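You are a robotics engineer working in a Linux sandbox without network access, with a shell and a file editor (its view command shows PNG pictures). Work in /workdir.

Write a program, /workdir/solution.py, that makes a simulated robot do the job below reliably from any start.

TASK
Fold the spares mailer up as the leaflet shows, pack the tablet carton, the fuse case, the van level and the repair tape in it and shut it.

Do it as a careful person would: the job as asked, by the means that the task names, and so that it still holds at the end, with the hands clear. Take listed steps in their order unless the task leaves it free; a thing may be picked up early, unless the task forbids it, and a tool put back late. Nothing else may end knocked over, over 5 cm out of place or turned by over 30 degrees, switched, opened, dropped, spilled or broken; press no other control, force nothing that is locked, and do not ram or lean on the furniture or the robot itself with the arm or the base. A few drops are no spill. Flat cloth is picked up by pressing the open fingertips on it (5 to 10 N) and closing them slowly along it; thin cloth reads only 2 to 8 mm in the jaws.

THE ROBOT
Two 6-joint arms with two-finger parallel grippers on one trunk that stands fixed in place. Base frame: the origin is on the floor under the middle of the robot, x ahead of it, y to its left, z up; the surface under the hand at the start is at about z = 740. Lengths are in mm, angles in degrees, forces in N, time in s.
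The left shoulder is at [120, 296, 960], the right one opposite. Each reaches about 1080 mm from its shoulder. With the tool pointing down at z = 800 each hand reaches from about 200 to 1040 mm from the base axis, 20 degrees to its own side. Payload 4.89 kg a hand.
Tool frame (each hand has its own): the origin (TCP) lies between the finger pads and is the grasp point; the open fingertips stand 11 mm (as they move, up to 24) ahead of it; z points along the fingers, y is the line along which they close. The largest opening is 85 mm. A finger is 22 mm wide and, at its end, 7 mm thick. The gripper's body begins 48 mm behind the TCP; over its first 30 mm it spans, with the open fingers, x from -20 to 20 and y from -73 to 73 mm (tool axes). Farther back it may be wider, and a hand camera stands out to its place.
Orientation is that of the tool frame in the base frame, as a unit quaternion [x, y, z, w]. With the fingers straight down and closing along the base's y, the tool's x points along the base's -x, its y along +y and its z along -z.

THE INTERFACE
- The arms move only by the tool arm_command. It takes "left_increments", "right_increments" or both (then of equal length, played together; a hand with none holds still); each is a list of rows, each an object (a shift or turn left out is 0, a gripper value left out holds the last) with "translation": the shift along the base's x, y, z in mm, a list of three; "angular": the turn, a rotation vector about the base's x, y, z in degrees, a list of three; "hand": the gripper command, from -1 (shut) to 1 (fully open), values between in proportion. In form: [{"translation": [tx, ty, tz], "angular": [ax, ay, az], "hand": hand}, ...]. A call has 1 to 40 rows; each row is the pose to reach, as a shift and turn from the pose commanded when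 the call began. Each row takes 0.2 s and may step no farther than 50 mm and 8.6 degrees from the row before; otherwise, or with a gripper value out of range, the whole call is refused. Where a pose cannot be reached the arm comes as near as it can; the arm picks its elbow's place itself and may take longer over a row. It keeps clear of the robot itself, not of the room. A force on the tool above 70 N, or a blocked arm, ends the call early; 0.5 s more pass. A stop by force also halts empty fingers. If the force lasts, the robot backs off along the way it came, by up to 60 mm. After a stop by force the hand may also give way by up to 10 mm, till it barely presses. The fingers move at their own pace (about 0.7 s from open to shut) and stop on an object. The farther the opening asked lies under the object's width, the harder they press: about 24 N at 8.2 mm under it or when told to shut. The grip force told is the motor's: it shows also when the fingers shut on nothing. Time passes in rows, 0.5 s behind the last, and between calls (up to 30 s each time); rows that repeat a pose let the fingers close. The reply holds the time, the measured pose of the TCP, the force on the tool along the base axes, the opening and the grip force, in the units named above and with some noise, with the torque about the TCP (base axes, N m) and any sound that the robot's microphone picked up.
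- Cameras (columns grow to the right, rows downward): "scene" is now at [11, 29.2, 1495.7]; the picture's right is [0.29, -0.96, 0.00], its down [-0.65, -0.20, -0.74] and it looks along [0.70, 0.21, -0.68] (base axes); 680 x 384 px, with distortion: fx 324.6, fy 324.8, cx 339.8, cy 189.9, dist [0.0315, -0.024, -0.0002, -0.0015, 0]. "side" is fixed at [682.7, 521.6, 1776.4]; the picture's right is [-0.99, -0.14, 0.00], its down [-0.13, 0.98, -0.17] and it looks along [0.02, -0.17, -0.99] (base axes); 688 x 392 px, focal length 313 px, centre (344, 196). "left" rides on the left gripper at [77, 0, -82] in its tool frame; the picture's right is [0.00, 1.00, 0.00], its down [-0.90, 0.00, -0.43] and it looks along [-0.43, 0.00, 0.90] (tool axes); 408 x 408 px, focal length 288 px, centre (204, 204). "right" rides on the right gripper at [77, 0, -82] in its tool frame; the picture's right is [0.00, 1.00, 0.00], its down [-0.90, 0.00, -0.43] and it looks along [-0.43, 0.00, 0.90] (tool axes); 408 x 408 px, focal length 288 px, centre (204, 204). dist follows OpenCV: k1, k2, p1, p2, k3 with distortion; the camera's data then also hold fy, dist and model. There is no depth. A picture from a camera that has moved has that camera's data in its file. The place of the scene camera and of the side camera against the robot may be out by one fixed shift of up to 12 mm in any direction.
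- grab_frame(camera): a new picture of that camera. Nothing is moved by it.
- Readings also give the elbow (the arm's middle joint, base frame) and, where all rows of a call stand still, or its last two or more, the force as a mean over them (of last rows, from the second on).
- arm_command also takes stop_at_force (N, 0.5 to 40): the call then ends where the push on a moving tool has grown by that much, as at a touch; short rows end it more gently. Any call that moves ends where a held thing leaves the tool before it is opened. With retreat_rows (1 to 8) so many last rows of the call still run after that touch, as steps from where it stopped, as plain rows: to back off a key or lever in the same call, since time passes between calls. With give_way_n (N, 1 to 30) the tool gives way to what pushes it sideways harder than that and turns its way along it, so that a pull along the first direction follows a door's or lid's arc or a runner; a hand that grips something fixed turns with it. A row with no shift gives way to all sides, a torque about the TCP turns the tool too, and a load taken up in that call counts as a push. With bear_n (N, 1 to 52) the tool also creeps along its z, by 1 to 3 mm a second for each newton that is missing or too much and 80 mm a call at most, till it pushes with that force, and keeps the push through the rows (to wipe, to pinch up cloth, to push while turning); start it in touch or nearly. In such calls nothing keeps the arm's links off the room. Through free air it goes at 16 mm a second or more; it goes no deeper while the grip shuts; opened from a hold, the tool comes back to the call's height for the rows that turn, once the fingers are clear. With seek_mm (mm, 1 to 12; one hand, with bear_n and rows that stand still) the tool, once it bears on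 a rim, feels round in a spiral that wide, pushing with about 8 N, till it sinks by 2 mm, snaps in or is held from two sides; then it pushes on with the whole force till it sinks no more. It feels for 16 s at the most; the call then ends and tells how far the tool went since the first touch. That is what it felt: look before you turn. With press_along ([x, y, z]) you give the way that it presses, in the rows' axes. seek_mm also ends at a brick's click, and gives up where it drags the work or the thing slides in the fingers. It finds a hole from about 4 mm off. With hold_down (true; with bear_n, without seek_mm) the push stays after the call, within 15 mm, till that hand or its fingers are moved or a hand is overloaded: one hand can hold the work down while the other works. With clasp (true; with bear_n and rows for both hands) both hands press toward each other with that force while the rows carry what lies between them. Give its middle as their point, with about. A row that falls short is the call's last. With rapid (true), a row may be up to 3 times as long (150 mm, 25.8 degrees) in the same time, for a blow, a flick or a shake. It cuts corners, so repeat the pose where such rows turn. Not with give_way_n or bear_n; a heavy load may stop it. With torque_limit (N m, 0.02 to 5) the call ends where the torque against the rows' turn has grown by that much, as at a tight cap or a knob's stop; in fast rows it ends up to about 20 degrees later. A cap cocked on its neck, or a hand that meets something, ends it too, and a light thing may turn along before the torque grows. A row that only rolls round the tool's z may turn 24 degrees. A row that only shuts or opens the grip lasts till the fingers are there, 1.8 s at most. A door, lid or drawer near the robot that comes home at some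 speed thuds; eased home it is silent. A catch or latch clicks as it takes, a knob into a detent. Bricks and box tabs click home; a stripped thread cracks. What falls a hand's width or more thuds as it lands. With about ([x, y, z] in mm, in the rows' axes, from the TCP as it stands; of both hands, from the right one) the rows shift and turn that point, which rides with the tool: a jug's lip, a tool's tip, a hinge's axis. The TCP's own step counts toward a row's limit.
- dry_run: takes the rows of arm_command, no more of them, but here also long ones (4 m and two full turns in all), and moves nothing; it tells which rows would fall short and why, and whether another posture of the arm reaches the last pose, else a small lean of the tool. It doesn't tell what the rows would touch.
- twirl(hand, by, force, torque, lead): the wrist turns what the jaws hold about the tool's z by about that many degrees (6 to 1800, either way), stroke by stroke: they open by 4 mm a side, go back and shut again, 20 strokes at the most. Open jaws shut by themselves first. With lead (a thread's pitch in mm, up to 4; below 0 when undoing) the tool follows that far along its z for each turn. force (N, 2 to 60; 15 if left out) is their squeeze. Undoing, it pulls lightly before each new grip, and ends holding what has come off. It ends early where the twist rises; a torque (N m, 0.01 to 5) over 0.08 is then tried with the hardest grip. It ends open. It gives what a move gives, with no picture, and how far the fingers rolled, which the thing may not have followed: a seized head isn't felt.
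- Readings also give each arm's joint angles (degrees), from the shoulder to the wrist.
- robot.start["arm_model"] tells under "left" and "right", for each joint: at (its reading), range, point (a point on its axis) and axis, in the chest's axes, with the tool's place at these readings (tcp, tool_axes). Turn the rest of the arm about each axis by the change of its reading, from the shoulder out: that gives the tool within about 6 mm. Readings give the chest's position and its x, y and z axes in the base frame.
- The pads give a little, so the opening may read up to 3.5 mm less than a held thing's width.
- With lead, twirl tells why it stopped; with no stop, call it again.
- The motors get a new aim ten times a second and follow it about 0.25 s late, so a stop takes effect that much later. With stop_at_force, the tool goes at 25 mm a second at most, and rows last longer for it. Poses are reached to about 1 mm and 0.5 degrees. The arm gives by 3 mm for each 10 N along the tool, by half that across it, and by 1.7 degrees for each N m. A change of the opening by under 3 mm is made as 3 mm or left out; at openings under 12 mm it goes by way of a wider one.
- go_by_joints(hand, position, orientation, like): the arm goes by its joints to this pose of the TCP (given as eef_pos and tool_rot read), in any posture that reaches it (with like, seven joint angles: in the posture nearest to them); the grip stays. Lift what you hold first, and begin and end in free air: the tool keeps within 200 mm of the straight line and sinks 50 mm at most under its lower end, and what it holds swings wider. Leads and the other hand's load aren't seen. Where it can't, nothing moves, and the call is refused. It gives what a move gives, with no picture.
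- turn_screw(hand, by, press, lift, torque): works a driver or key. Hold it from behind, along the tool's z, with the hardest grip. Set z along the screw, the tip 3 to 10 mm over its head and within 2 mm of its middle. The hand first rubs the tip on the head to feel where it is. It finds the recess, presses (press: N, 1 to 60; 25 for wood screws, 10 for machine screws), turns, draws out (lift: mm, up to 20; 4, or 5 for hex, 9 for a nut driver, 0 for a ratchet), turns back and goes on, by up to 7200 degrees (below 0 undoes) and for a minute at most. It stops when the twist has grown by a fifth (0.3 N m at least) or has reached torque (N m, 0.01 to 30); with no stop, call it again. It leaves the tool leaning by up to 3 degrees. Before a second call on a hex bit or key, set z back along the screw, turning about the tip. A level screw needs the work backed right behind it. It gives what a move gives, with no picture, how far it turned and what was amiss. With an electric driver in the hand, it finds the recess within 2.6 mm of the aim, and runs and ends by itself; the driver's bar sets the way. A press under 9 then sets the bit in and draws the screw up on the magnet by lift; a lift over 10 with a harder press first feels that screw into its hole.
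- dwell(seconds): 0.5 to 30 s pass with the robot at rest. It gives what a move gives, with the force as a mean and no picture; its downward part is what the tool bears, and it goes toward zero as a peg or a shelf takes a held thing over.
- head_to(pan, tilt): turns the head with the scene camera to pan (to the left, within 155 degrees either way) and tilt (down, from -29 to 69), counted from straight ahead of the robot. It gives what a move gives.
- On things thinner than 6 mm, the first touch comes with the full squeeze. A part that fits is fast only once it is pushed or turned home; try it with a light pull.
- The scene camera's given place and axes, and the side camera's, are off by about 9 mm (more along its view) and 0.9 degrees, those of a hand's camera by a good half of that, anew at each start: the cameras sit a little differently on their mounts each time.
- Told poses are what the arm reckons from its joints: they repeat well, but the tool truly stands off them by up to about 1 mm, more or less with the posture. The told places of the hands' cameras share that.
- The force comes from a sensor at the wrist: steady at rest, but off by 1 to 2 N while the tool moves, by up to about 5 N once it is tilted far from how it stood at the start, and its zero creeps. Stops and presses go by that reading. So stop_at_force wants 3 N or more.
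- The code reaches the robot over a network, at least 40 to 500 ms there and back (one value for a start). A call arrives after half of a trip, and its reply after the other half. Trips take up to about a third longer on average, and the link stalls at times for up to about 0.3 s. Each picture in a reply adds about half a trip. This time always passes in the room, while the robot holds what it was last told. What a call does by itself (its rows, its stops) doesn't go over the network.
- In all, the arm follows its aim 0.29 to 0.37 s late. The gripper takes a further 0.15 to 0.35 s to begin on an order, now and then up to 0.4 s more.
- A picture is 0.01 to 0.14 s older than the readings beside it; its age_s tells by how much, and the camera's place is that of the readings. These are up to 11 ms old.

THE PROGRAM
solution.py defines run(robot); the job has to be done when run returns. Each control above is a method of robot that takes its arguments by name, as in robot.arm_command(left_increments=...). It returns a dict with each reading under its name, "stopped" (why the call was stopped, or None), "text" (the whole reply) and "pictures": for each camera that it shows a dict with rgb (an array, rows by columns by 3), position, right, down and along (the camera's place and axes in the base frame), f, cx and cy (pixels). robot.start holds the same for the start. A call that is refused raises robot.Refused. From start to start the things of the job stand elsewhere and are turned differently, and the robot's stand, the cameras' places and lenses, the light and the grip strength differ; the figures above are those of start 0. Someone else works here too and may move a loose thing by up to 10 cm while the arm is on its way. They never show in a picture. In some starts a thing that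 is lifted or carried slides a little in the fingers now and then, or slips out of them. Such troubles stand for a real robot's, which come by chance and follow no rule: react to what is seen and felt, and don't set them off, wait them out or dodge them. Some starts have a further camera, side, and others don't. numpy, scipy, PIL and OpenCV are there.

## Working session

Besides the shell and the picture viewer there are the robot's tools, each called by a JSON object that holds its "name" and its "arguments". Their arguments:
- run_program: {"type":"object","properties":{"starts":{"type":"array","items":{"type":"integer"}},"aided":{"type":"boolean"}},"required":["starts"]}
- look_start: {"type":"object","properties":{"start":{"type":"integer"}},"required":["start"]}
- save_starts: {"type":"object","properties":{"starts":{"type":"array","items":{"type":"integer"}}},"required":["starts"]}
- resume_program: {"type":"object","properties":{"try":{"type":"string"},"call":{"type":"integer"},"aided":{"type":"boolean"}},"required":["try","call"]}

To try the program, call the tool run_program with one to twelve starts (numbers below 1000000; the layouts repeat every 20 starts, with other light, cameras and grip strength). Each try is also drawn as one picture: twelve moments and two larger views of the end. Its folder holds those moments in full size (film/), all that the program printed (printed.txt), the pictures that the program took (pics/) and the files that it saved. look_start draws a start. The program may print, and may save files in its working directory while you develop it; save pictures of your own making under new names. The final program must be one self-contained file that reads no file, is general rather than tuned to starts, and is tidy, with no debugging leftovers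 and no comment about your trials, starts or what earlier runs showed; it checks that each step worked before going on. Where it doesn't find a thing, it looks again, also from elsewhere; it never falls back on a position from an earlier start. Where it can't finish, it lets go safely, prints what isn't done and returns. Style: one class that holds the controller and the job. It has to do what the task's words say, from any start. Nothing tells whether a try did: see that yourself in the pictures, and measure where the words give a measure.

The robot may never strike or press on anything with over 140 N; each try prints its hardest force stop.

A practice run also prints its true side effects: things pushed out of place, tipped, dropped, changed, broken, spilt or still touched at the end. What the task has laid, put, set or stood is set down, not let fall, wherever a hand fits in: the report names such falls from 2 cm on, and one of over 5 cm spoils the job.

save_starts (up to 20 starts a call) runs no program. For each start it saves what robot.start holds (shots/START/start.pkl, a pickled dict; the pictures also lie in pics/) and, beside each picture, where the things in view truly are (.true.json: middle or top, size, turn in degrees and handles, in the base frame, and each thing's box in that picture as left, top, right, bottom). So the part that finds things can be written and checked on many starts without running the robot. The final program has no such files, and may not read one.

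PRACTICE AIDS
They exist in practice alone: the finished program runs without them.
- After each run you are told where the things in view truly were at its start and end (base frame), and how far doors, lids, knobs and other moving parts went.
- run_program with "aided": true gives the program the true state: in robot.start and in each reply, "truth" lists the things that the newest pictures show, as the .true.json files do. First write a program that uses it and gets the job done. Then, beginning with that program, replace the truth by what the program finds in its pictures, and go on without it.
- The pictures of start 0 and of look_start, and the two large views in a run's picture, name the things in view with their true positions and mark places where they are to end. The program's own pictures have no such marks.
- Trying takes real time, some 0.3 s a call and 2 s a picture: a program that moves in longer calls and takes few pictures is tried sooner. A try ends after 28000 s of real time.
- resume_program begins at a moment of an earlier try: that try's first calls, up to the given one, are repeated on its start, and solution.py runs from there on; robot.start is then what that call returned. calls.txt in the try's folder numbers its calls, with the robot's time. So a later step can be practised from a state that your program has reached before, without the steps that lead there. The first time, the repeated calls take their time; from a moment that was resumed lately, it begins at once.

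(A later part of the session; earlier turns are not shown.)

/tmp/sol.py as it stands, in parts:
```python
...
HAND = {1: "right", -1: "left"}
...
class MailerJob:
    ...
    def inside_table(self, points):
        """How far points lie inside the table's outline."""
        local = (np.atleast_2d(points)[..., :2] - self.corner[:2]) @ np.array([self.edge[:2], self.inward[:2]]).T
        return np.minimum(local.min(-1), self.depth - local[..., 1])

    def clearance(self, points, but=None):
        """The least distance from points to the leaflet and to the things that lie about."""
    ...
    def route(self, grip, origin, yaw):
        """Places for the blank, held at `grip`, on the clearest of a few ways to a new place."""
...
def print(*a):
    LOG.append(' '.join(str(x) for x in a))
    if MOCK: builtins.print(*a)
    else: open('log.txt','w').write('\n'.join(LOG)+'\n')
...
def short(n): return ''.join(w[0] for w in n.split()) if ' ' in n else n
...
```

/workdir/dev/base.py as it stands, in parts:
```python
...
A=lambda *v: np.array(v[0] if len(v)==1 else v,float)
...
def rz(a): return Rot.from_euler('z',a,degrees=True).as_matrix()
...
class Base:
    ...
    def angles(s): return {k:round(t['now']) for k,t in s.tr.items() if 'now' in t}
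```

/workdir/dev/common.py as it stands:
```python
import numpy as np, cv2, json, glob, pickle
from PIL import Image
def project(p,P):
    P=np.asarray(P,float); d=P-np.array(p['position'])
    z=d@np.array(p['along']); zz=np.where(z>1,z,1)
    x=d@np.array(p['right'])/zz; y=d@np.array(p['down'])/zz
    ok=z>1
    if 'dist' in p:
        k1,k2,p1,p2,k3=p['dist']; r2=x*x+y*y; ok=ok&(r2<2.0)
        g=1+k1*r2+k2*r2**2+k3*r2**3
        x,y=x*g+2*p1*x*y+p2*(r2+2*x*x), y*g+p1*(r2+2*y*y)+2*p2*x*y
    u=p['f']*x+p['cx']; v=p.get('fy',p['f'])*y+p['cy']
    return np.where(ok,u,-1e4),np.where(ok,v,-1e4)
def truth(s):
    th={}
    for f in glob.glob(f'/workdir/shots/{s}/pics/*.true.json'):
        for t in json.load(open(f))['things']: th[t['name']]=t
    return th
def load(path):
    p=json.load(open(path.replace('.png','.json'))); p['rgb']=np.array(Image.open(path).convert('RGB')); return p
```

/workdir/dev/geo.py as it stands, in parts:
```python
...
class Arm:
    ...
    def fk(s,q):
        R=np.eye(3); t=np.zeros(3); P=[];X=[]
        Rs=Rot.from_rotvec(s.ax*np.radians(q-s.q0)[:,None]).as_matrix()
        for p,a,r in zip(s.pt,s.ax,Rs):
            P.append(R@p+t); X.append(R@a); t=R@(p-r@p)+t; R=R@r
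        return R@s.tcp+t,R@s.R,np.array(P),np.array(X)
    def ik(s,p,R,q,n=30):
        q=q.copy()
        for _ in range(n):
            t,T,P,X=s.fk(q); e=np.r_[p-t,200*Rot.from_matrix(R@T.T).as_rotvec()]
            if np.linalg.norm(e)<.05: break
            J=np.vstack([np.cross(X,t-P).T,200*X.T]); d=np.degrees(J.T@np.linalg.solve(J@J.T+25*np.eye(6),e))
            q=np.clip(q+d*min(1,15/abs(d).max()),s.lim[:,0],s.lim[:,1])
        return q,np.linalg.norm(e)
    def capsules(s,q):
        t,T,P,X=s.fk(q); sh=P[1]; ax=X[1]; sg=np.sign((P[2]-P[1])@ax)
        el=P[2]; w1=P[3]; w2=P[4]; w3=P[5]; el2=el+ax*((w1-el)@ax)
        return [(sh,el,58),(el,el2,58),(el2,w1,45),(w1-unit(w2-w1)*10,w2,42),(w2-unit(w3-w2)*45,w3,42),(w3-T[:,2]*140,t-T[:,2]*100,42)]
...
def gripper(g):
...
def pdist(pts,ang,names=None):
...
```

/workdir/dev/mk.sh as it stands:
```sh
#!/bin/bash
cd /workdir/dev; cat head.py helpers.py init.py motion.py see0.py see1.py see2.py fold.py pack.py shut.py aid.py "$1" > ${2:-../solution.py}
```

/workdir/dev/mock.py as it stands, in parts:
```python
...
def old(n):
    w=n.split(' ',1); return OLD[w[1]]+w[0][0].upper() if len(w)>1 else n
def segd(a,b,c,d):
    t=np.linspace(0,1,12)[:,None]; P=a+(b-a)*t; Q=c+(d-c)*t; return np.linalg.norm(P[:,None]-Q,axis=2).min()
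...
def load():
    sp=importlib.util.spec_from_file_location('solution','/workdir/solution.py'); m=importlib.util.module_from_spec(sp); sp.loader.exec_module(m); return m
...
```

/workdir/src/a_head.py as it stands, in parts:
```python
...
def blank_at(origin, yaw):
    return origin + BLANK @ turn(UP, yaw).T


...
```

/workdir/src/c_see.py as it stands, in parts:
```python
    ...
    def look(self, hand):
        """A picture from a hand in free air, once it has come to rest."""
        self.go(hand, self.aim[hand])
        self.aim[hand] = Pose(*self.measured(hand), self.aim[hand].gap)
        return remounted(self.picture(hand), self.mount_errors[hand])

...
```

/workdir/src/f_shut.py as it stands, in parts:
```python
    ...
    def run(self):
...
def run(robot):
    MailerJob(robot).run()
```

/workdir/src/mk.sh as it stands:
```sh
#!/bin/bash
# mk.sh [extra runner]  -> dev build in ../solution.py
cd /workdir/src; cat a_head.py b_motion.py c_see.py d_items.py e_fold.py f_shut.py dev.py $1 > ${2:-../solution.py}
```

```bash
cd /workdir/dev; python3 - <<'E'
from common import *
for n in (0,9,12): print(truth(n).get('leaflet'))
E
cat > mock2.py <<'E'
import sys,pickle,importlib.util,numpy as np,glob,os
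sys.path.insert(0,'/workdir/dev')
from geo import Arm,gripper,pdist,Rot,A,rz,unit
from common import truth,load as loadpic
from mock import old,segd
from scipy.spatial import cKDTree as K
class Mock:
    class Refused(Exception): pass
    def __init__(s,n,verbose=1):
        s.start=pickle.load(open(f'/workdir/shots/{n}/start.pkl','rb')); s.T=truth(n); s.v=verbose; s.start.pop('truth',0)
        s.arm={h:Arm(h,s.start) for h in('left','right')}; s.q={h:a.q0.copy() for h,a in s.arm.items()}
        s.cmd={h:a.fk(a.q0)[:2] for h,a in s.arm.items()}; s.g={h:85. for h in s.arm}; s.t=0; s.job=None; s.n=0; s.pics=0
        L=s.T['leaflet']; a,b=np.meshgrid(np.linspace(-210,210,43),np.linspace(-1,1,34)); R=rz(L['yaw'])
        s.leaf=K(A(L['centre'])+np.c_[a.ravel(),96*b.ravel(),132*b.ravel()]@R.T)
    def state(s,stopped=None):
        o={'t':s.t,'stopped':stopped,'text':'','pictures':{}}
        for h in s.arm:
            p,R=s.cmd[h]; o[h+'_eef_pos']=list(p); o[h+'_tool_rot']=list(Rot.from_matrix(R).as_quat()); o[h+'_grip_width']=round(max(s.g[h],2.5),1); o[h+'_wrist_force']=[0,0,0]; o[h+'_grasp_force']=20
        return o
    def arm_command(s,left_increments=None,right_increments=None,**kw):
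        s.n+=1; inc={h:r for h,r in(('left',left_increments),('right',right_increments)) if r}; N=len(next(iter(inc.values()))); assert N<=40 and all(len(r)==N for r in inc.values())
        base=dict(s.cmd); msg={}; touch={}; stop=None; j=s.job
        f=sys._getframe(); names=[]
        while f:
            if f.f_code.co_filename.endswith('sol.py') and f.f_code.co_name not in('call','move','go','run','jaws','f','insist','<genexpr>'): names.append(f'{f.f_code.co_name}:{f.f_lineno}')
            f=f.f_back
        nm=' '.join(names)
        if 'stop_at_force' in kw and not nm.startswith('pick'): N=max(1,N-3); stop=f'stopped in row {N}: as much as was asked'
        def worst(k,v,i):
            if k not in msg or v<msg[k][0]: msg[k]=(round(float(v),1),i)
        for i in range(N):
            for h,r in inc.items():
                p=base[h][0]+r[i]['translation']; R=Rot.from_rotvec(r[i]['angular'],degrees=True).as_matrix()@base[h][1]
                dp=np.linalg.norm(p-s.cmd[h][0]); da=np.linalg.norm(Rot.from_matrix(R@s.cmd[h][1].T).as_rotvec(degrees=True))
                assert dp<=50 and da<=8.6,(dp,da,names)
                q,e=s.arm[h].ik(p,R,s.q[h]); dq=abs(q-s.q[h]).max(); s.q[h]=q; s.cmd[h]=(p,R); s.g[h]=(r[i]['hand']+1)*42.5
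                if e>1: worst(h+' IK',-e,i)
                if dq>25: worst(h+' jump',-dq,i)
                m=np.minimum(q-s.arm[h].lim[:,0],s.arm[h].lim[:,1]-q)
                if m.min()<6: worst(f'{h} limit{m.argmin()}',m.min(),i)
                if abs(np.sin(np.radians(q[4])))<.2: worst(h+' sing',abs(np.sin(np.radians(q[4])))*57,i)
                H=gripper(s.g[h])@R.T+p
                if j.corner is not None:
                    low=H[H[:,2]<746]
                    if len(low):
                        low=low[j.inside_table(low)>-5]
                        if len(low) and low[:,2].min()<742 and 'rub' not in nm: worst(h+' table',low[:,2].min()-740,i)
                    if s.v>1 and j.origin is not None:
                        L=(H-j.origin)@rz(j.yaw); L=L[(L[:,2]<235)&(abs(L[:,0])<235)&(L[:,1]>-130)&(L[:,1]<290)]
                        if len(L):
                            for k,d in pdist(L,{old(k):v for k,v in j.angles.items()}).items():
                                if d<4: touch.setdefault(h[0]+':'+k,[]).append(i)
            C={h:s.arm[h].capsules(s.q[h]) for h in s.arm}
            d=min(segd(a,b,c,e)-r1-r2 for a,b,r1 in C['left'][2:] for c,e,r2 in C['right'][2:])
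            if d<25: worst('arms',d,i)
            if np.linalg.norm(s.cmd['left'][0]-s.cmd['right'][0])<320:
                Hs=[gripper(s.g[h])[::5]@s.cmd[h][1].T+s.cmd[h][0] for h in s.arm]; d=K(Hs[0]).query(Hs[1],distance_upper_bound=30)[0].min()
                if d<20: worst('hands',d,i)
            for h in inc:
                for a,b,r in C[h][2:5]:
                    z=min(a[2],b[2])-r-740
                    if z<30: worst(h+' wristlow',z,i)
                    for w in a+(b-a)*np.linspace(0,1,5)[:,None]:
                        if w[0]-r<100 and abs(w[1])-r<150: worst(h+' trunk',w[0]-r,i)
                if j.corner is not None:
                    G=gripper(s.g[h])[::7]
                    P=np.vstack([np.c_[a+(b-a)*np.linspace(0,1,10)[:,None],np.full(10,r+8)] for a,b,r in C[h][2:]]+[np.c_[G@s.cmd[h][1].T+s.cmd[h][0],np.zeros(len(G))]])
                    d=(s.leaf.query(P[:,:3],distance_upper_bound=120)[0]-P[:,3]).min()
                    if d<25: worst(h+' leaflet',d,i)
                    if j.origin is not None and j.angles['back'] and not j.angles['lid'] and 'raise_back' not in nm and 'shut_lid' not in nm:
                        Q=np.vstack([np.c_[a+(b-a)*np.linspace(0,1,10)[:,None],np.full(10,r+5)] for a,b,r in C[h][1:5]]); L=(Q[:,:3]-j.origin)@rz(j.yaw)
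                        d=min((np.linalg.norm(np.maximum(abs(L-c)-e,0),axis=1)-Q[:,3]).min() for c,e in((A(0,58,110),A(84,4,111)),(A(0,58,110),A(135,4,53)),(A(0,0,30),A(100,58,30))))
                        if d<15: worst(h+' armbox',d,i)
                    d=(j.depth-(P[:,:3]-j.corner)@j.inward-P[:,3]).min()
                    if d<20: worst(h+' wall',d,i)
        s.t+=N*.2+.9
        touch={k:v for k,v in touch.items() if s.v>2 or not any(w in names[0] for w in('roll_side','fold_ear','_front_wall','raise_back','rub','fetch_blank','latch','crease_flap','shut_lid','pinch'))}
        if s.v and (msg or touch): print('      call',s.n,N,names[:3],msg,{k:(v[0],v[-1]) for k,v in touch.items()})
        return s.state(stop)
    def grab_frame(s,camera):
        s.t+=.4; s.pics+=1; return {'pictures':{camera:s.start['pictures'][camera]},'text':''}
    def head_to(s,**k): s.t+=1.5; return s.state()
    def dwell(s,seconds): s.t+=seconds+.4; return s.state()
def module():
    out=f'/tmp/{os.getpid()}sol.py'; os.system(f'/workdir/src/mk.sh "" {out}')
    sp=importlib.util.spec_from_file_location('solution',out); m=importlib.util.module_from_spec(sp); sp.loader.exec_module(m); m.MOCK=True; return m
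if __name__=='__main__':
    m=module(); v=int(sys.argv[1]); os.system('/workdir/src/mk.sh "" /tmp/sol.py')
    class J(m.MailerJob):
        def __init__(s,r): super().__init__(r); r.job=s; s.held={}
        def mount_error(s,*a): return np.zeros(6)
        def refine_edge(s,*a): pass
        def search_mailer(s,*a): M=s.robot.T['spares mailer']; return A(*M['centre'][:2],740),M['yaw']
        def track(s,shot): s.view=(shot,0); return True
        def crease_angle(s,n,*a): return s.angles[n]
        def spot_item(s,shot,n,*a): t=s.robot.T[n]; return A(*t['centre'][:2],740),t['yaw']
        def sight(s,*a): return True
        def hold_of(s,n,h,e): s.look(h); return e
        def lies_in_mailer(s,*a): return True
        def holds(s,h): return True
        def jaws(s,h,g): s.held[h]=False; super().jaws(h,g)
        def pinch(s,h,w): s.jaws(h,0.); s.held[h]=True
        def pinches(s,h): return s.held.get(h)
        def opening(s,h): return 9.5 if s.aim[h].gap==0 else super().opening(h) if hasattr(s,'held') else 85
        def latch_side_wall(s,side): s.held[m.HAND[side]]=True; super().latch_side_wall(side)
        def take_readings(s,r): s.readings=r; s.clicks=2
        def set_aside(s,n):
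            a=s.items[n][0]; super().set_aside(n); print('   aside',m.short(n),a[:2],'->',s.items[n][0][:2],end='\n' if v>1 else '')
        def twist(s,a): super().twist(a); print('   twist %.0f clear %.0f'%(a,s.clearance(m.blank_at(s.origin,s.yaw))),end='')
        def slide(s,a): super().slide(a); print('   slide %.0f clear %.0f'%(a,s.clearance(m.blank_at(s.origin,s.yaw))),end='')
        def turn_front_wall(s,a,b,c):
            if b==90 and a<90: print('   route clear %.0f'%min(s.clearance(m.blank_at(*p)) for p in s.route(s.workplace,-90)),s.workplace[:2])
            super().turn_front_wall(a,b,c)
    J.opening=lambda s,h:(9.5 if s.aim[h].gap==0 else s.readings[h+'_grip_width']) if hasattr(s,'held') else 85
    for n in sys.argv[2:]:
        r=Mock(int(n),v); print('== start',n); j=J(r); j.run(); print('calls',r.n,'pics',r.pics,'t',round(r.t))
E
time python3 mock2.py 2 0
```

```text
None
{'name': 'leaflet', 'centre': [881.0, -301.0, 873.0], 'size': [420.0, 193.0, 265.0], 'yaw': -178.0, 'tilt': 0, 'foot_top_z': [740.0, 1005.0]}
NoneTraceback (most recent call last):
  File "/workdir/dev/mock2.py", line 116, in <module>
    r=Mock(int(n),v); print('== start',n); j=J(r); j.run(); print('calls',r.n,'pics',r.pics,'t',round(r.t))
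  File "/workdir/dev/mock2.py", line 13, in __init__
    L=s.T['leaflet']; a,b=np.meshgrid(np.linspace(-210,210,43),np.linspace(-1,1,34)); R=rz(L['yaw'])
      ~~~^^^^^^^^^^^
KeyError: 'leaflet'

real	0m0.643s
user	0m0.682s
sys	0m0.076s
```

```bash
cd /workdir; ls; ls src dev runs | head -100; wc -l src/*.py; cat src/mk.sh
```

```text
dev
pics
runs
shots
solution.py
src
start0
sum.py
dev:
aid.py
base.py
common.py
crop.py
data.py
e1.py
e2.py
e3.py
e4.py
e5.py
fold.py
geo.py
head.py
helpers.py
init.py
k1.py
k2.py
k3.py
k4.py
mk.sh
mock.py
mock2.py
mont.py
motion.py
ortho.py
ov.py
pack.py
r1.py
r2.py
r3.py
r4.py
see0.py
see1.py
see2.py
shut.py
t1.py
tables.pkl
top.py
v1.py
v2.py
v3.py
v4.py
v5.py
v6.py

runs:
002_start4
003_start4
004_start4
005_start4
006_start4
007_start4
008_start4
009_start4
010_start4
011_start4
011_start6
011_start9
012_start14
013_start17
014_start0
014_start17
014_start4
015_start4
016_start17
016_start4
017_start0
017_start4
018_start0
018_start4
019_start4
020_start4
021_start20
021_start21
021_start23
021_start24
021_start26
021_start29
021_start32
021_start34
021_start38
021_start39
022_start14
022_start9
023_start14

src:
a_head.py
b_motion.py
c_see.py
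d_items.py
dev.py
e_fold.py
f_shut.py
mk.sh
  310 src/a_head.py
  141 src/b_motion.py
  309 src/c_see.py
  186 src/d_items.py
   76 src/dev.py
  280 src/e_fold.py
  132 src/f_shut.py
 1434 total
#!/bin/bash
# mk.sh [extra runner]  -> dev build in ../solution.py
cd /workdir/src; cat a_head.py b_motion.py c_see.py d_items.py e_fold.py f_shut.py dev.py $1 > ${2:-../solution.py}
```

```bash
cd /workdir/src; cat a_head.py b_motion.py
```

```text
"""Folds a card mailer, packs four spares in it and shuts it, with two arms.

Lengths are in mm and angles in degrees.  The mailer's own frame lies on the table under the
middle of its base: x to the right, y toward the lid, z up.  `side` is +1 for its right and -1
for its left; at the place of work each hand serves its own side.

Every step checks itself and raises RuntimeError after a mishap; it is then begun anew.
"""
import re
from collections import namedtuple
from itertools import combinations, product

import cv2
import numpy as np
from scipy import ndimage, optimize
from scipy.spatial import cKDTree
from scipy.spatial.transform import Rotation

TABLE = 740.0
CARD = 3.0
UP = np.array([0.0, 0.0, 1.0])
HAND = {1: "right", -1: "left"}
SIDE = {"right": 1, "left": -1}
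ARM_AXIS = {"left": np.array([60.0, 420.0]), "right": np.array([60.0, -420.0])}
PARKING = {"left": np.array([430.0, 620.0, 1030.0]), "right": np.array([420.0, -330.0, 1060.0])}
OPEN, SHUT = 85.0, 0.0
FAST, BRISK, SLOW = 46.0, 24.0, 10.0

# In the mailer's frame: where its front wall is taken, and the plane of its upright lid.
FRONT_GRIP = np.array([-35.0, -56.5, 2.5])
LID_PLANE = 57.5
# The mailer's heading at the place of work: its front wall faces the robot.
WORK_YAW = -90.0

# Things to pack: length, width and height.
ITEMS = {
    "tablet carton": (78.0, 46.0, 19.0),
    "fuse case": (62.0, 44.0, 18.0),
    "van level": (56.0, 44.0, 16.0),
    "repair tape": (54.0, 54.0, 19.0),
}

# Where each is set down in the mailer: two layers of two, clear of the lid's flaps.
STOWAGE = {
    "tablet carton": (-32.0, 6.0, CARD),
    "fuse case": (32.0, 7.0, CARD),
    "van level": (-32.0, 7.0, CARD + 19),
    "repair tape": (32.0, 7.0, CARD + 18),
}

# A pose of the TCP, with the opening of the jaws and the length of a row on the way there.
Pose = namedtuple("Pose", "p R gap pace", defaults=(None, FAST))
# A way to take a thing: how awkward it is, the hand's pose and the width between the pads.
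Grasp = namedtuple("Grasp", "cost pose span")


def vec(*values):
    return np.array(values, float)


def unit(v):
    return np.asarray(v, float) / np.linalg.norm(v)


def sind(angle):
    return np.sin(np.radians(angle))


def cosd(angle):
    return np.cos(np.radians(angle))


def wrap(angle, period=360.0):
    return (angle + period / 2) % period - period / 2


def bearing(v):
    return np.degrees(np.arctan2(v[1], v[0]))


def heading(angle):
    return vec(cosd(angle), sind(angle), 0)


def turn(axis, angle):
    return Rotation.from_rotvec(unit(axis) * np.radians(angle)).as_matrix()


def axes(z, x):
    """The tool orientation with this z axis and an x axis as near as can be to `x`."""
    z = unit(z)
    x = unit(np.asarray(x, float) - z * np.dot(x, z))
    return np.column_stack([x, np.cross(z, x), z])


def finger_length(gap):
    """How far the fingertips stand ahead of the TCP at this opening."""
    return 24.3 - 13.3 * (gap / OPEN) ** 2.1


def shifted(pose, by, **changes):
    return pose._replace(p=pose.p + by, **changes)


def drawn_back(pose, by, **changes):
    return shifted(pose, -pose.R[:, 2] * by, **changes)


def swung(pose, pivot, axis, angle, **changes):
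    rotation = turn(axis, angle)
    return pose._replace(p=pivot + rotation @ (pose.p - pivot), R=rotation @ pose.R, **changes)


def homeward(hand, point):
    """The direction from a point to the axis that this arm turns about."""
    return bearing(ARM_AXIS[hand] - point[:2])


def spare_reach(hand, pose):
    """How far the arm is from being stretched straight, or folded right up, in this pose."""
    wrist = pose.p - 242 * pose.R[:, 2] - vec(*ARM_AXIS[hand], 960)
    offset = np.degrees(np.arcsin(min(1, 127 / np.hypot(*wrist[:2]))))
    out = heading(bearing(wrist) - SIDE[hand] * offset)
    joint = wrist - 100 * unit(np.cross(pose.R[:, 2], np.cross(UP, out)))
    stretch = np.hypot(joint @ out, joint[2])
    return min(817 - stretch, stretch - 135)


def overlook(point, height, azimuth):
    """A pose with the tool straight down and the hand's camera, from this direction, on a point of the table."""
    out = heading(azimuth)
    return Pose(point + UP * height + out * (0.477 * (height + 82) - 77), axes(-UP, out), OPEN)


def die_cut():
    """The blank's panels: parent, a point on the hinge, the outward direction and the outline."""
    def both(half):
        return half + [(-x, y) for x, y in reversed(half)]

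    panels = {
        "base": (None, (0, 0), (0, 0), both([(98.2, -56.5), (98.2, 56.5)])),
        "front": ("base", (0, -56.5), (0, -1), both([(95, -56.5), (95, -114.5)])),
        "back": ("base", (0, 56.5), (0, 1), both([(95, 56.5), (95, 114.8)])),
        "lid": ("back", (0, 114.8), (0, 1), both([(87, 114.8), (87, 224.2)])),
        "tuck": ("lid", (0, 224.2), (0, 1), both([(84, 224.2), (84, 255), (78, 270), (64, 276)])),
    }
    ear = [(95, 59.5), (145, 59.5), (145, 100), (122, 113), (95, 113)]
    wing = [(87, 118), (103, 123), (118, 138), (135, 166), (135, 206), (87, 218)]
    for side, hand in HAND.items():
        for name, parent, outline in (
            ("front ear", "front", [(x, -y) for x, y in ear]),
            ("back ear", "back", ear),
            ("outer wall", "base", [(98.2, -58), (156.3, -58), (156.3, 58), (98.2, 58)]),
            ("wall top", hand + " outer wall", [(156.3, -55), (163.1, -55), (163.1, 55), (156.3, 55)]),
            ("inner wall", hand + " wall top", [(163.1, -54), (220, -52), (220, 52), (163.1, 54)]),
            ("wing", "lid", wing),
        ):
            panels[f"{hand} {name}"] = (parent, (side * outline[0][0], 0), (side, 0),
                                        [(side * x, y) for x, y in outline])
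    return panels


PANELS = die_cut()


def folded(angles):
    """Where each panel is when the creases stand at these angles: a rotation and a shift."""
    frames = {"base": (np.eye(3), np.zeros(3))}
    for name, (parent, hinge, out, _) in list(PANELS.items())[1:]:
        bend, pivot = turn(np.cross((*out, 0), UP), angles[name]), vec(*hinge, CARD / 2)
        rotation, shift = frames[parent]
        frames[name] = (rotation @ bend, rotation @ (pivot - bend @ pivot) + shift)
    return frames


def edge_points(name):
    """Points along a panel's edges on both faces, with their directions.  The base has four slots, too."""
    corners = np.array(PANELS[name][3], float)
    lines = [(a, b, z, 7) for a, b in zip(corners, np.roll(corners, -1, 0)) for z in (0, CARD)]
    if name == "base":
        lines += [(vec(sx * x, sy * 19), vec(sx * x, sy * 41), CARD, 2) for sx, sy, x in product(HAND, HAND, (90, 94))]
    samples = [((*(a + (b - a) * t), z), (*unit(b - a), 0)) for a, b, z, step in lines
               for count in [max(1, round(np.linalg.norm(b - a) / step))] for t in (np.arange(count) + 0.5) / count]
    return np.array(samples).transpose(1, 0, 2)


EDGES = {name: edge_points(name) for name in PANELS}
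BLANK = np.vstack([points[points[:, 2] == 0][::3] for points, _ in EDGES.values()])


def blank_at(origin, yaw):
    return origin + BLANK @ turn(UP, yaw).T


def visible_edges(angles, eye):
    """The card's edges that can be seen from `eye`: points, directions and panels, in the mailer's frame."""
    frames = folded(angles)
    points = np.vstack([EDGES[name][0] @ R.T + p for name, (R, p) in frames.items()])
    directions = np.vstack([EDGES[name][1] @ R.T for name, (R, _) in frames.items()])
    owners = np.concatenate([[name] * len(EDGES[name][0]) for name in frames])
    shown = np.ones(len(points), bool)
    for name, (R, p) in frames.items():
        start, end = (points - p) @ R - UP * CARD / 2, (eye - p) @ R - UP * CARD / 2
        crossing = start + (end - start) * (start[:, 2] / (start[:, 2] - end[2] + 1e-9))[:, None]
        corners = np.array(PANELS[name][3])
        sides = np.roll(corners, -1, 0) - corners
        offsets = crossing[:, None, :2] - corners
        turns = sides[:, 0] * offsets[..., 1] - sides[:, 1] * offsets[..., 0]
        shown &= ~((start[:, 2] * end[2] < 0) & ((turns > 0).all(1) | (turns < 0).all(1)))
    return points[shown], directions[shown], owners[shown]


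def project(shot, points):
    """Where points show in a picture: columns, rows and whether they lie inside it."""
    view = (points - shot["position"]) @ np.array([shot["right"], shot["down"], shot["along"]]).T
    x, y = (np.clip(view[..., i] / np.maximum(view[..., 2], 1), -1.5, 1.5) for i in (0, 1))
    k1, k2, p1, p2, k3 = shot.get("dist", (0,) * 5)
    r2 = x * x + y * y
    gain = 1 + r2 * (k1 + r2 * (k2 + r2 * k3))
    x, y = x * gain + 2 * p1 * x * y + p2 * (r2 + 2 * x * x), y * gain + p1 * (r2 + 2 * y * y) + 2 * p2 * x * y
    u, v = shot["f"] * x + shot["cx"] - 0.5, shot.get("fy", shot["f"]) * y + shot["cy"] - 0.5
    rows, columns = shot["rgb"].shape[:2]
    return u.astype("f4"), v.astype("f4"), (u > 1) & (v > 1) & (u < columns - 2) & (v < rows - 2) & (r2 < 2)


def table_points(shot, pixels):
    """The points of the table top that show at these pixels of a hand's camera."""
    slopes = (pixels + 0.5 - (shot["cx"], shot["cy"])) / shot["f"]
    rays = slopes @ np.array([shot["right"], shot["down"]]) + shot["along"]
    return shot["position"] + rays * ((TABLE - shot["position"][2]) / rays[:, 2:])


def plan_view(shot, centre, radius, cell, height=0.0):
    """A picture laid out on a level grid: its points, their colours and which are in view."""
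    steps = np.arange(-radius, radius, cell)
    x, y = np.meshgrid(centre[0] + steps, centre[1] + steps, indexing="ij")
    points = np.dstack([x, y, np.full(x.shape, TABLE + height)])
    u, v, seen = project(shot, points)
    return points, cv2.remap(shot["rgb"], u, v, cv2.INTER_LINEAR).astype("f4"), seen


def remounted(shot, error):
    """A picture's data, put right for a shift and a turn of the camera on its mount."""
    frame = np.column_stack([shot["right"], shot["down"], shot["along"]])
    right, down, along = (frame @ Rotation.from_rotvec(error[3:], degrees=True).as_matrix()).T
    return {**shot, "position": shot["position"] + frame @ error[:3], "right": right, "down": down, "along": along}


def brownish(colours, seen):
    """Which pixels in view show wood or card, thin dark lines included."""
    if not seen.any():
        return seen
    soft = cv2.GaussianBlur(colours, (0, 0), 1) + 8
    warmth = np.log(soft[..., 0] / soft[..., 2])
    return seen & ~ndimage.binary_opening(warmth < 0.4 * np.percentile(warmth[seen], 75), iterations=3)


def edge_field(colours, seen):
    """For each pixel the strength and the doubled direction of the edge through it, on wood and card only."""
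    logs = np.log(cv2.GaussianBlur(colours, (0, 0), 0.7) + 12)
    tint = cv2.GaussianBlur(logs[..., 1] - logs[..., 2], (0, 0), 1)
    field = sum((cv2.Sobel(layer, -1, 1, 0) + 1j * cv2.Sobel(layer, -1, 0, 1)) ** 2
                for layer in (logs.mean(2), 1.5 * tint))
    usable = ndimage.binary_erosion(brownish(colours, seen), iterations=3)
    field = usable * field / (abs(field) + (4 * np.median(abs(field[usable])) if usable.any() else 0) + 1e-9)
    field = np.dstack([field.real, field.imag]).astype("f4")
    return (field - cv2.GaussianBlur(field, (0, 0), 12)) * usable[..., None]


def edge_match(shot, field, edges, origin, yaw):
    """How well each edge point agrees with the picture, with the mailer at this place."""
    u, v, _ = project(shot, origin + np.array([edges[0], edges[0] + edges[1]]) @ turn(UP, yaw).T)
    run = u[1] - u[0] + 1j * (v[1] - v[0])
    found = cv2.remap(field, u[:1], v[:1], cv2.INTER_LINEAR)[0]
    return -((found[:, 0] + 1j * found[:, 1]) * np.conj(run / (abs(run) + 1e-9)) ** 2).real


def item_colours(name, colours, seen):
    """Which pixels may belong to a thing, and which have its telling colour, judged against the wood."""
    wood = brownish(colours, seen)
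    if not wood.any():
        return wood, wood
    logs = np.log(cv2.GaussianBlur(colours, (0, 0), 0.8) + 8)
    logs -= np.median(logs[wood], axis=0)
    red, yellow, light = logs[..., 0] - logs[..., 1], logs[..., 1] - logs[..., 2], logs[..., 1]
    white = (np.hypot(red, yellow) > 0.2) & (red < 0) & (abs(yellow + 0.2) < 0.22) & (light > -0.6)
    body, key = {
        "tablet carton": (white, red < -0.38),
        "fuse case": (yellow < -0.42, yellow < -0.55),
        "van level": (yellow > 0.3, yellow > 0.5),
        "repair tape": (red > 0.25, red > 0.45),
    }[name]
    return body & seen, body & key & seen


class MailerJob:
    def __init__(self, robot):
        self.robot = robot
        self.readings = robot.start
        self.aim = {hand: Pose(*self.measured(hand), min(OPEN, self.opening(hand))) for hand in SIDE}
        self.mount_errors = {hand: np.zeros(6) for hand in SIDE}
        self.clicks = 0
        # The table: its near corner, the ways along and in from its front edge, its depth and what stands on it.
        self.corner = self.edge = self.inward = self.depth = self.fixtures = self.workplace = None
        # The mailer: its place, its creases and the last picture it was found in.
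        self.origin = self.yaw = self.view = None
        self.angles = dict.fromkeys(PANELS, 0.0)
        # The place and heading of each thing that is still to be packed.
        self.items = {}

    # ------------------------------------------------------------------ moving the arms

    def measured(self, hand):
        return (np.array(self.readings[hand + "_eef_pos"], float),
                Rotation.from_quat(self.readings[hand + "_tool_rot"]).as_matrix())

    def opening(self, hand):
        return self.readings[hand + "_grip_width"]

    def take_readings(self, reply):
        self.readings = reply
        self.clicks += "".join(re.findall(r"heard:.*", reply["text"])).count("click")

    def wait(self, seconds):
        self.take_readings(self.robot.dwell(seconds=seconds))

    def rows(self, hand, path):
        """Cuts a path into rows that the arm accepts."""
        last, rows = self.aim[hand], []
        for pose in path:
            spin = Rotation.from_matrix(pose.R @ last.R.T).as_rotvec(degrees=True)
            count = max(np.linalg.norm(pose.p - last.p) / pose.pace, np.linalg.norm(spin) / min(8.3, pose.pace / 2.5))
            count = max(1, int(np.ceil(count - 1e-6)))
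            gap = last.gap if pose.gap is None else pose.gap
            rows += [Pose(last.p + (pose.p - last.p) * t, Rotation.from_rotvec(spin * t, degrees=True).as_matrix() @ last.R, gap)
                     for t in np.arange(1, count + 1) / count]
            last = rows[-1]
        return rows

    def increments(self, hand, rows):
        start = self.aim[hand]
        return [{"translation": (row.p - start.p).round(3).tolist(),
                 "angular": Rotation.from_matrix(row.R @ start.R.T).as_rotvec(degrees=True).round(4).tolist(),
                 "hand": float(np.clip(2 * row.gap / OPEN - 1, -1, 1))} for row in rows]

    def move(self, paths, **options):
        """Plays one path for each hand named, together.  Tells whether a touch that was asked for ended it."""
        todo = {hand: self.rows(hand, path) for hand, path in paths.items()}
        while any(todo.values()):
            count = min(40, max(map(len, todo.values())))
            batch = {hand: (rows + rows[-1:] * 40)[:count] for hand, rows in todo.items() if rows}
            self.take_readings(self.robot.arm_command(
                **{hand + "_increments": self.increments(hand, rows) for hand, rows in batch.items()}, **options))
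            stop = self.readings["stopped"] or ""
            row = re.search(r"row (\d+)", stop)
            done = int(np.clip(int(row.group(1)), 1, count)) if row else count
            for hand, rows in batch.items():
                short = f"{hand} hand out of reach" in self.readings["text"]
                self.aim[hand] = rows[done - 1]
                if stop or short or "bear_n" in options:
                    self.aim[hand] = Pose(*self.measured(hand), rows[done - 1].gap)
                todo[hand] = self.rows(hand, rows[done - 1:] * bool(stop) + todo[hand][count:])
            if stop and "left the tool" not in stop:
                if "as much as was asked" in stop:
                    return True
                raise RuntimeError(stop)
            for hand, rows in batch.items():
                if not stop and np.linalg.norm(self.aim[hand].p - rows[-1].p) > 25:
                    raise RuntimeError(f"the {hand} hand fell short of its aim")
        return False

    def go(self, hand, *path, **options):
        return self.move({hand: path}, **options)

    def jaws(self, hand, gap):
        self.go(hand, self.aim[hand]._replace(gap=gap))

    def pinches(self, hand):
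        """Whether the shut jaws have card between them."""
        return self.aim[hand].gap == SHUT and 1.5 < self.opening(hand) < 11

    def check_pinch(self, hand, what):
        if not self.pinches(hand):
            raise RuntimeError(f"the {hand} hand has no hold on the {what}")

    def pinch(self, hand, what):
        self.jaws(hand, SHUT)
        self.check_pinch(hand, what)

    def travel(self, hand, goal):
        """Goes up, across and down to a pose, high enough to pass over the mailer as it stands."""
        height = TABLE + (265 if self.angles["back"] else 150)
        way = []
        if np.linalg.norm((goal.p - self.aim[hand].p)[:2]) > 40:
            for pose in (self.aim[hand], goal):
                pose = shifted(pose, UP * max(0.0, height - pose.p[2]), pace=FAST)
                while spare_reach(hand, pose) < 10 and np.linalg.norm(ARM_AXIS[hand] - pose.p[:2]) > 600:
                    pose = shifted(pose, 10 * heading(homeward(hand, pose.p)))
                way += [pose, pose]
        self.go(hand, *way, goal)

    def park(self, hand):
        """Takes a hand out of the other one's way and out of the head's view."""
        if np.linalg.norm(self.aim[hand].p - PARKING[hand]) > 10:
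            self.travel(hand, Pose(PARKING[hand], axes(-UP, (-1, 0, 0))))

    def back_off(self, hand):
        """Opens a hand and draws it back along its fingers, and from beside an upright lid to its front."""
        if self.aim[hand].p[2] < TABLE + 200:
            self.jaws(hand, min(OPEN, self.opening(hand) + 28))
            path = [drawn_back(self.aim[hand], 90, pace=BRISK)]
            if self.angles["back"] and abs(self.local(path[0].p)[1] - LID_PLANE) < 60:
                path.append(shifted(path[0], self.along(0, -60, 60), pace=FAST))
            self.go(hand, *path)

    # ------------------------------------------------------------------ poses on the mailer

    def along(self, *direction):
        return turn(UP, self.yaw) @ vec(*direction)

    def world(self, *point):
        return self.origin + self.along(*point)

    def local(self, points):
        return (points - self.origin) @ turn(UP, self.yaw)

    def tip(self, point, z, x, gap=SHUT, pace=FAST):
        """The pose that has the fingertips, once shut, at a point of the mailer's frame."""
        rotation = turn(UP, self.yaw) @ axes(z, x)
        return Pose(self.world(*point) - rotation[:, 2] * finger_length(SHUT), rotation, gap, pace)

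    def open_tips(self, point, z, x, gap, pace=FAST):
        """The pose that has this point midway between the fingertips, as they stand at this opening."""
        return drawn_back(self.tip(point, z, x, gap, pace), finger_length(gap) - finger_length(SHUT))

    def leaning(self, side, point, lean, gap=SHUT, pace=FAST, x=(0, -1, 0)):
        """As `tip`, with the hand leaning out toward its own side."""
        return self.tip(point, (-side * sind(lean), 0, -cosd(lean)), x, gap, pace)

    def lookout(self, side):
        """Where a hand waits, clear of the mailer and with its camera on it."""
        return self.leaning(side, (side * 110, -60, 195), 20, OPEN)

    def top_view(self, side):
        """Where a hand's camera looks down into the mailer and on the lid's flaps."""
        return self.leaning(side, (side * 85, 10, 280), 8, OPEN)

    def let_go(self, side):
        self.back_off(HAND[side])
        self.go(HAND[side], self.lookout(side))
```

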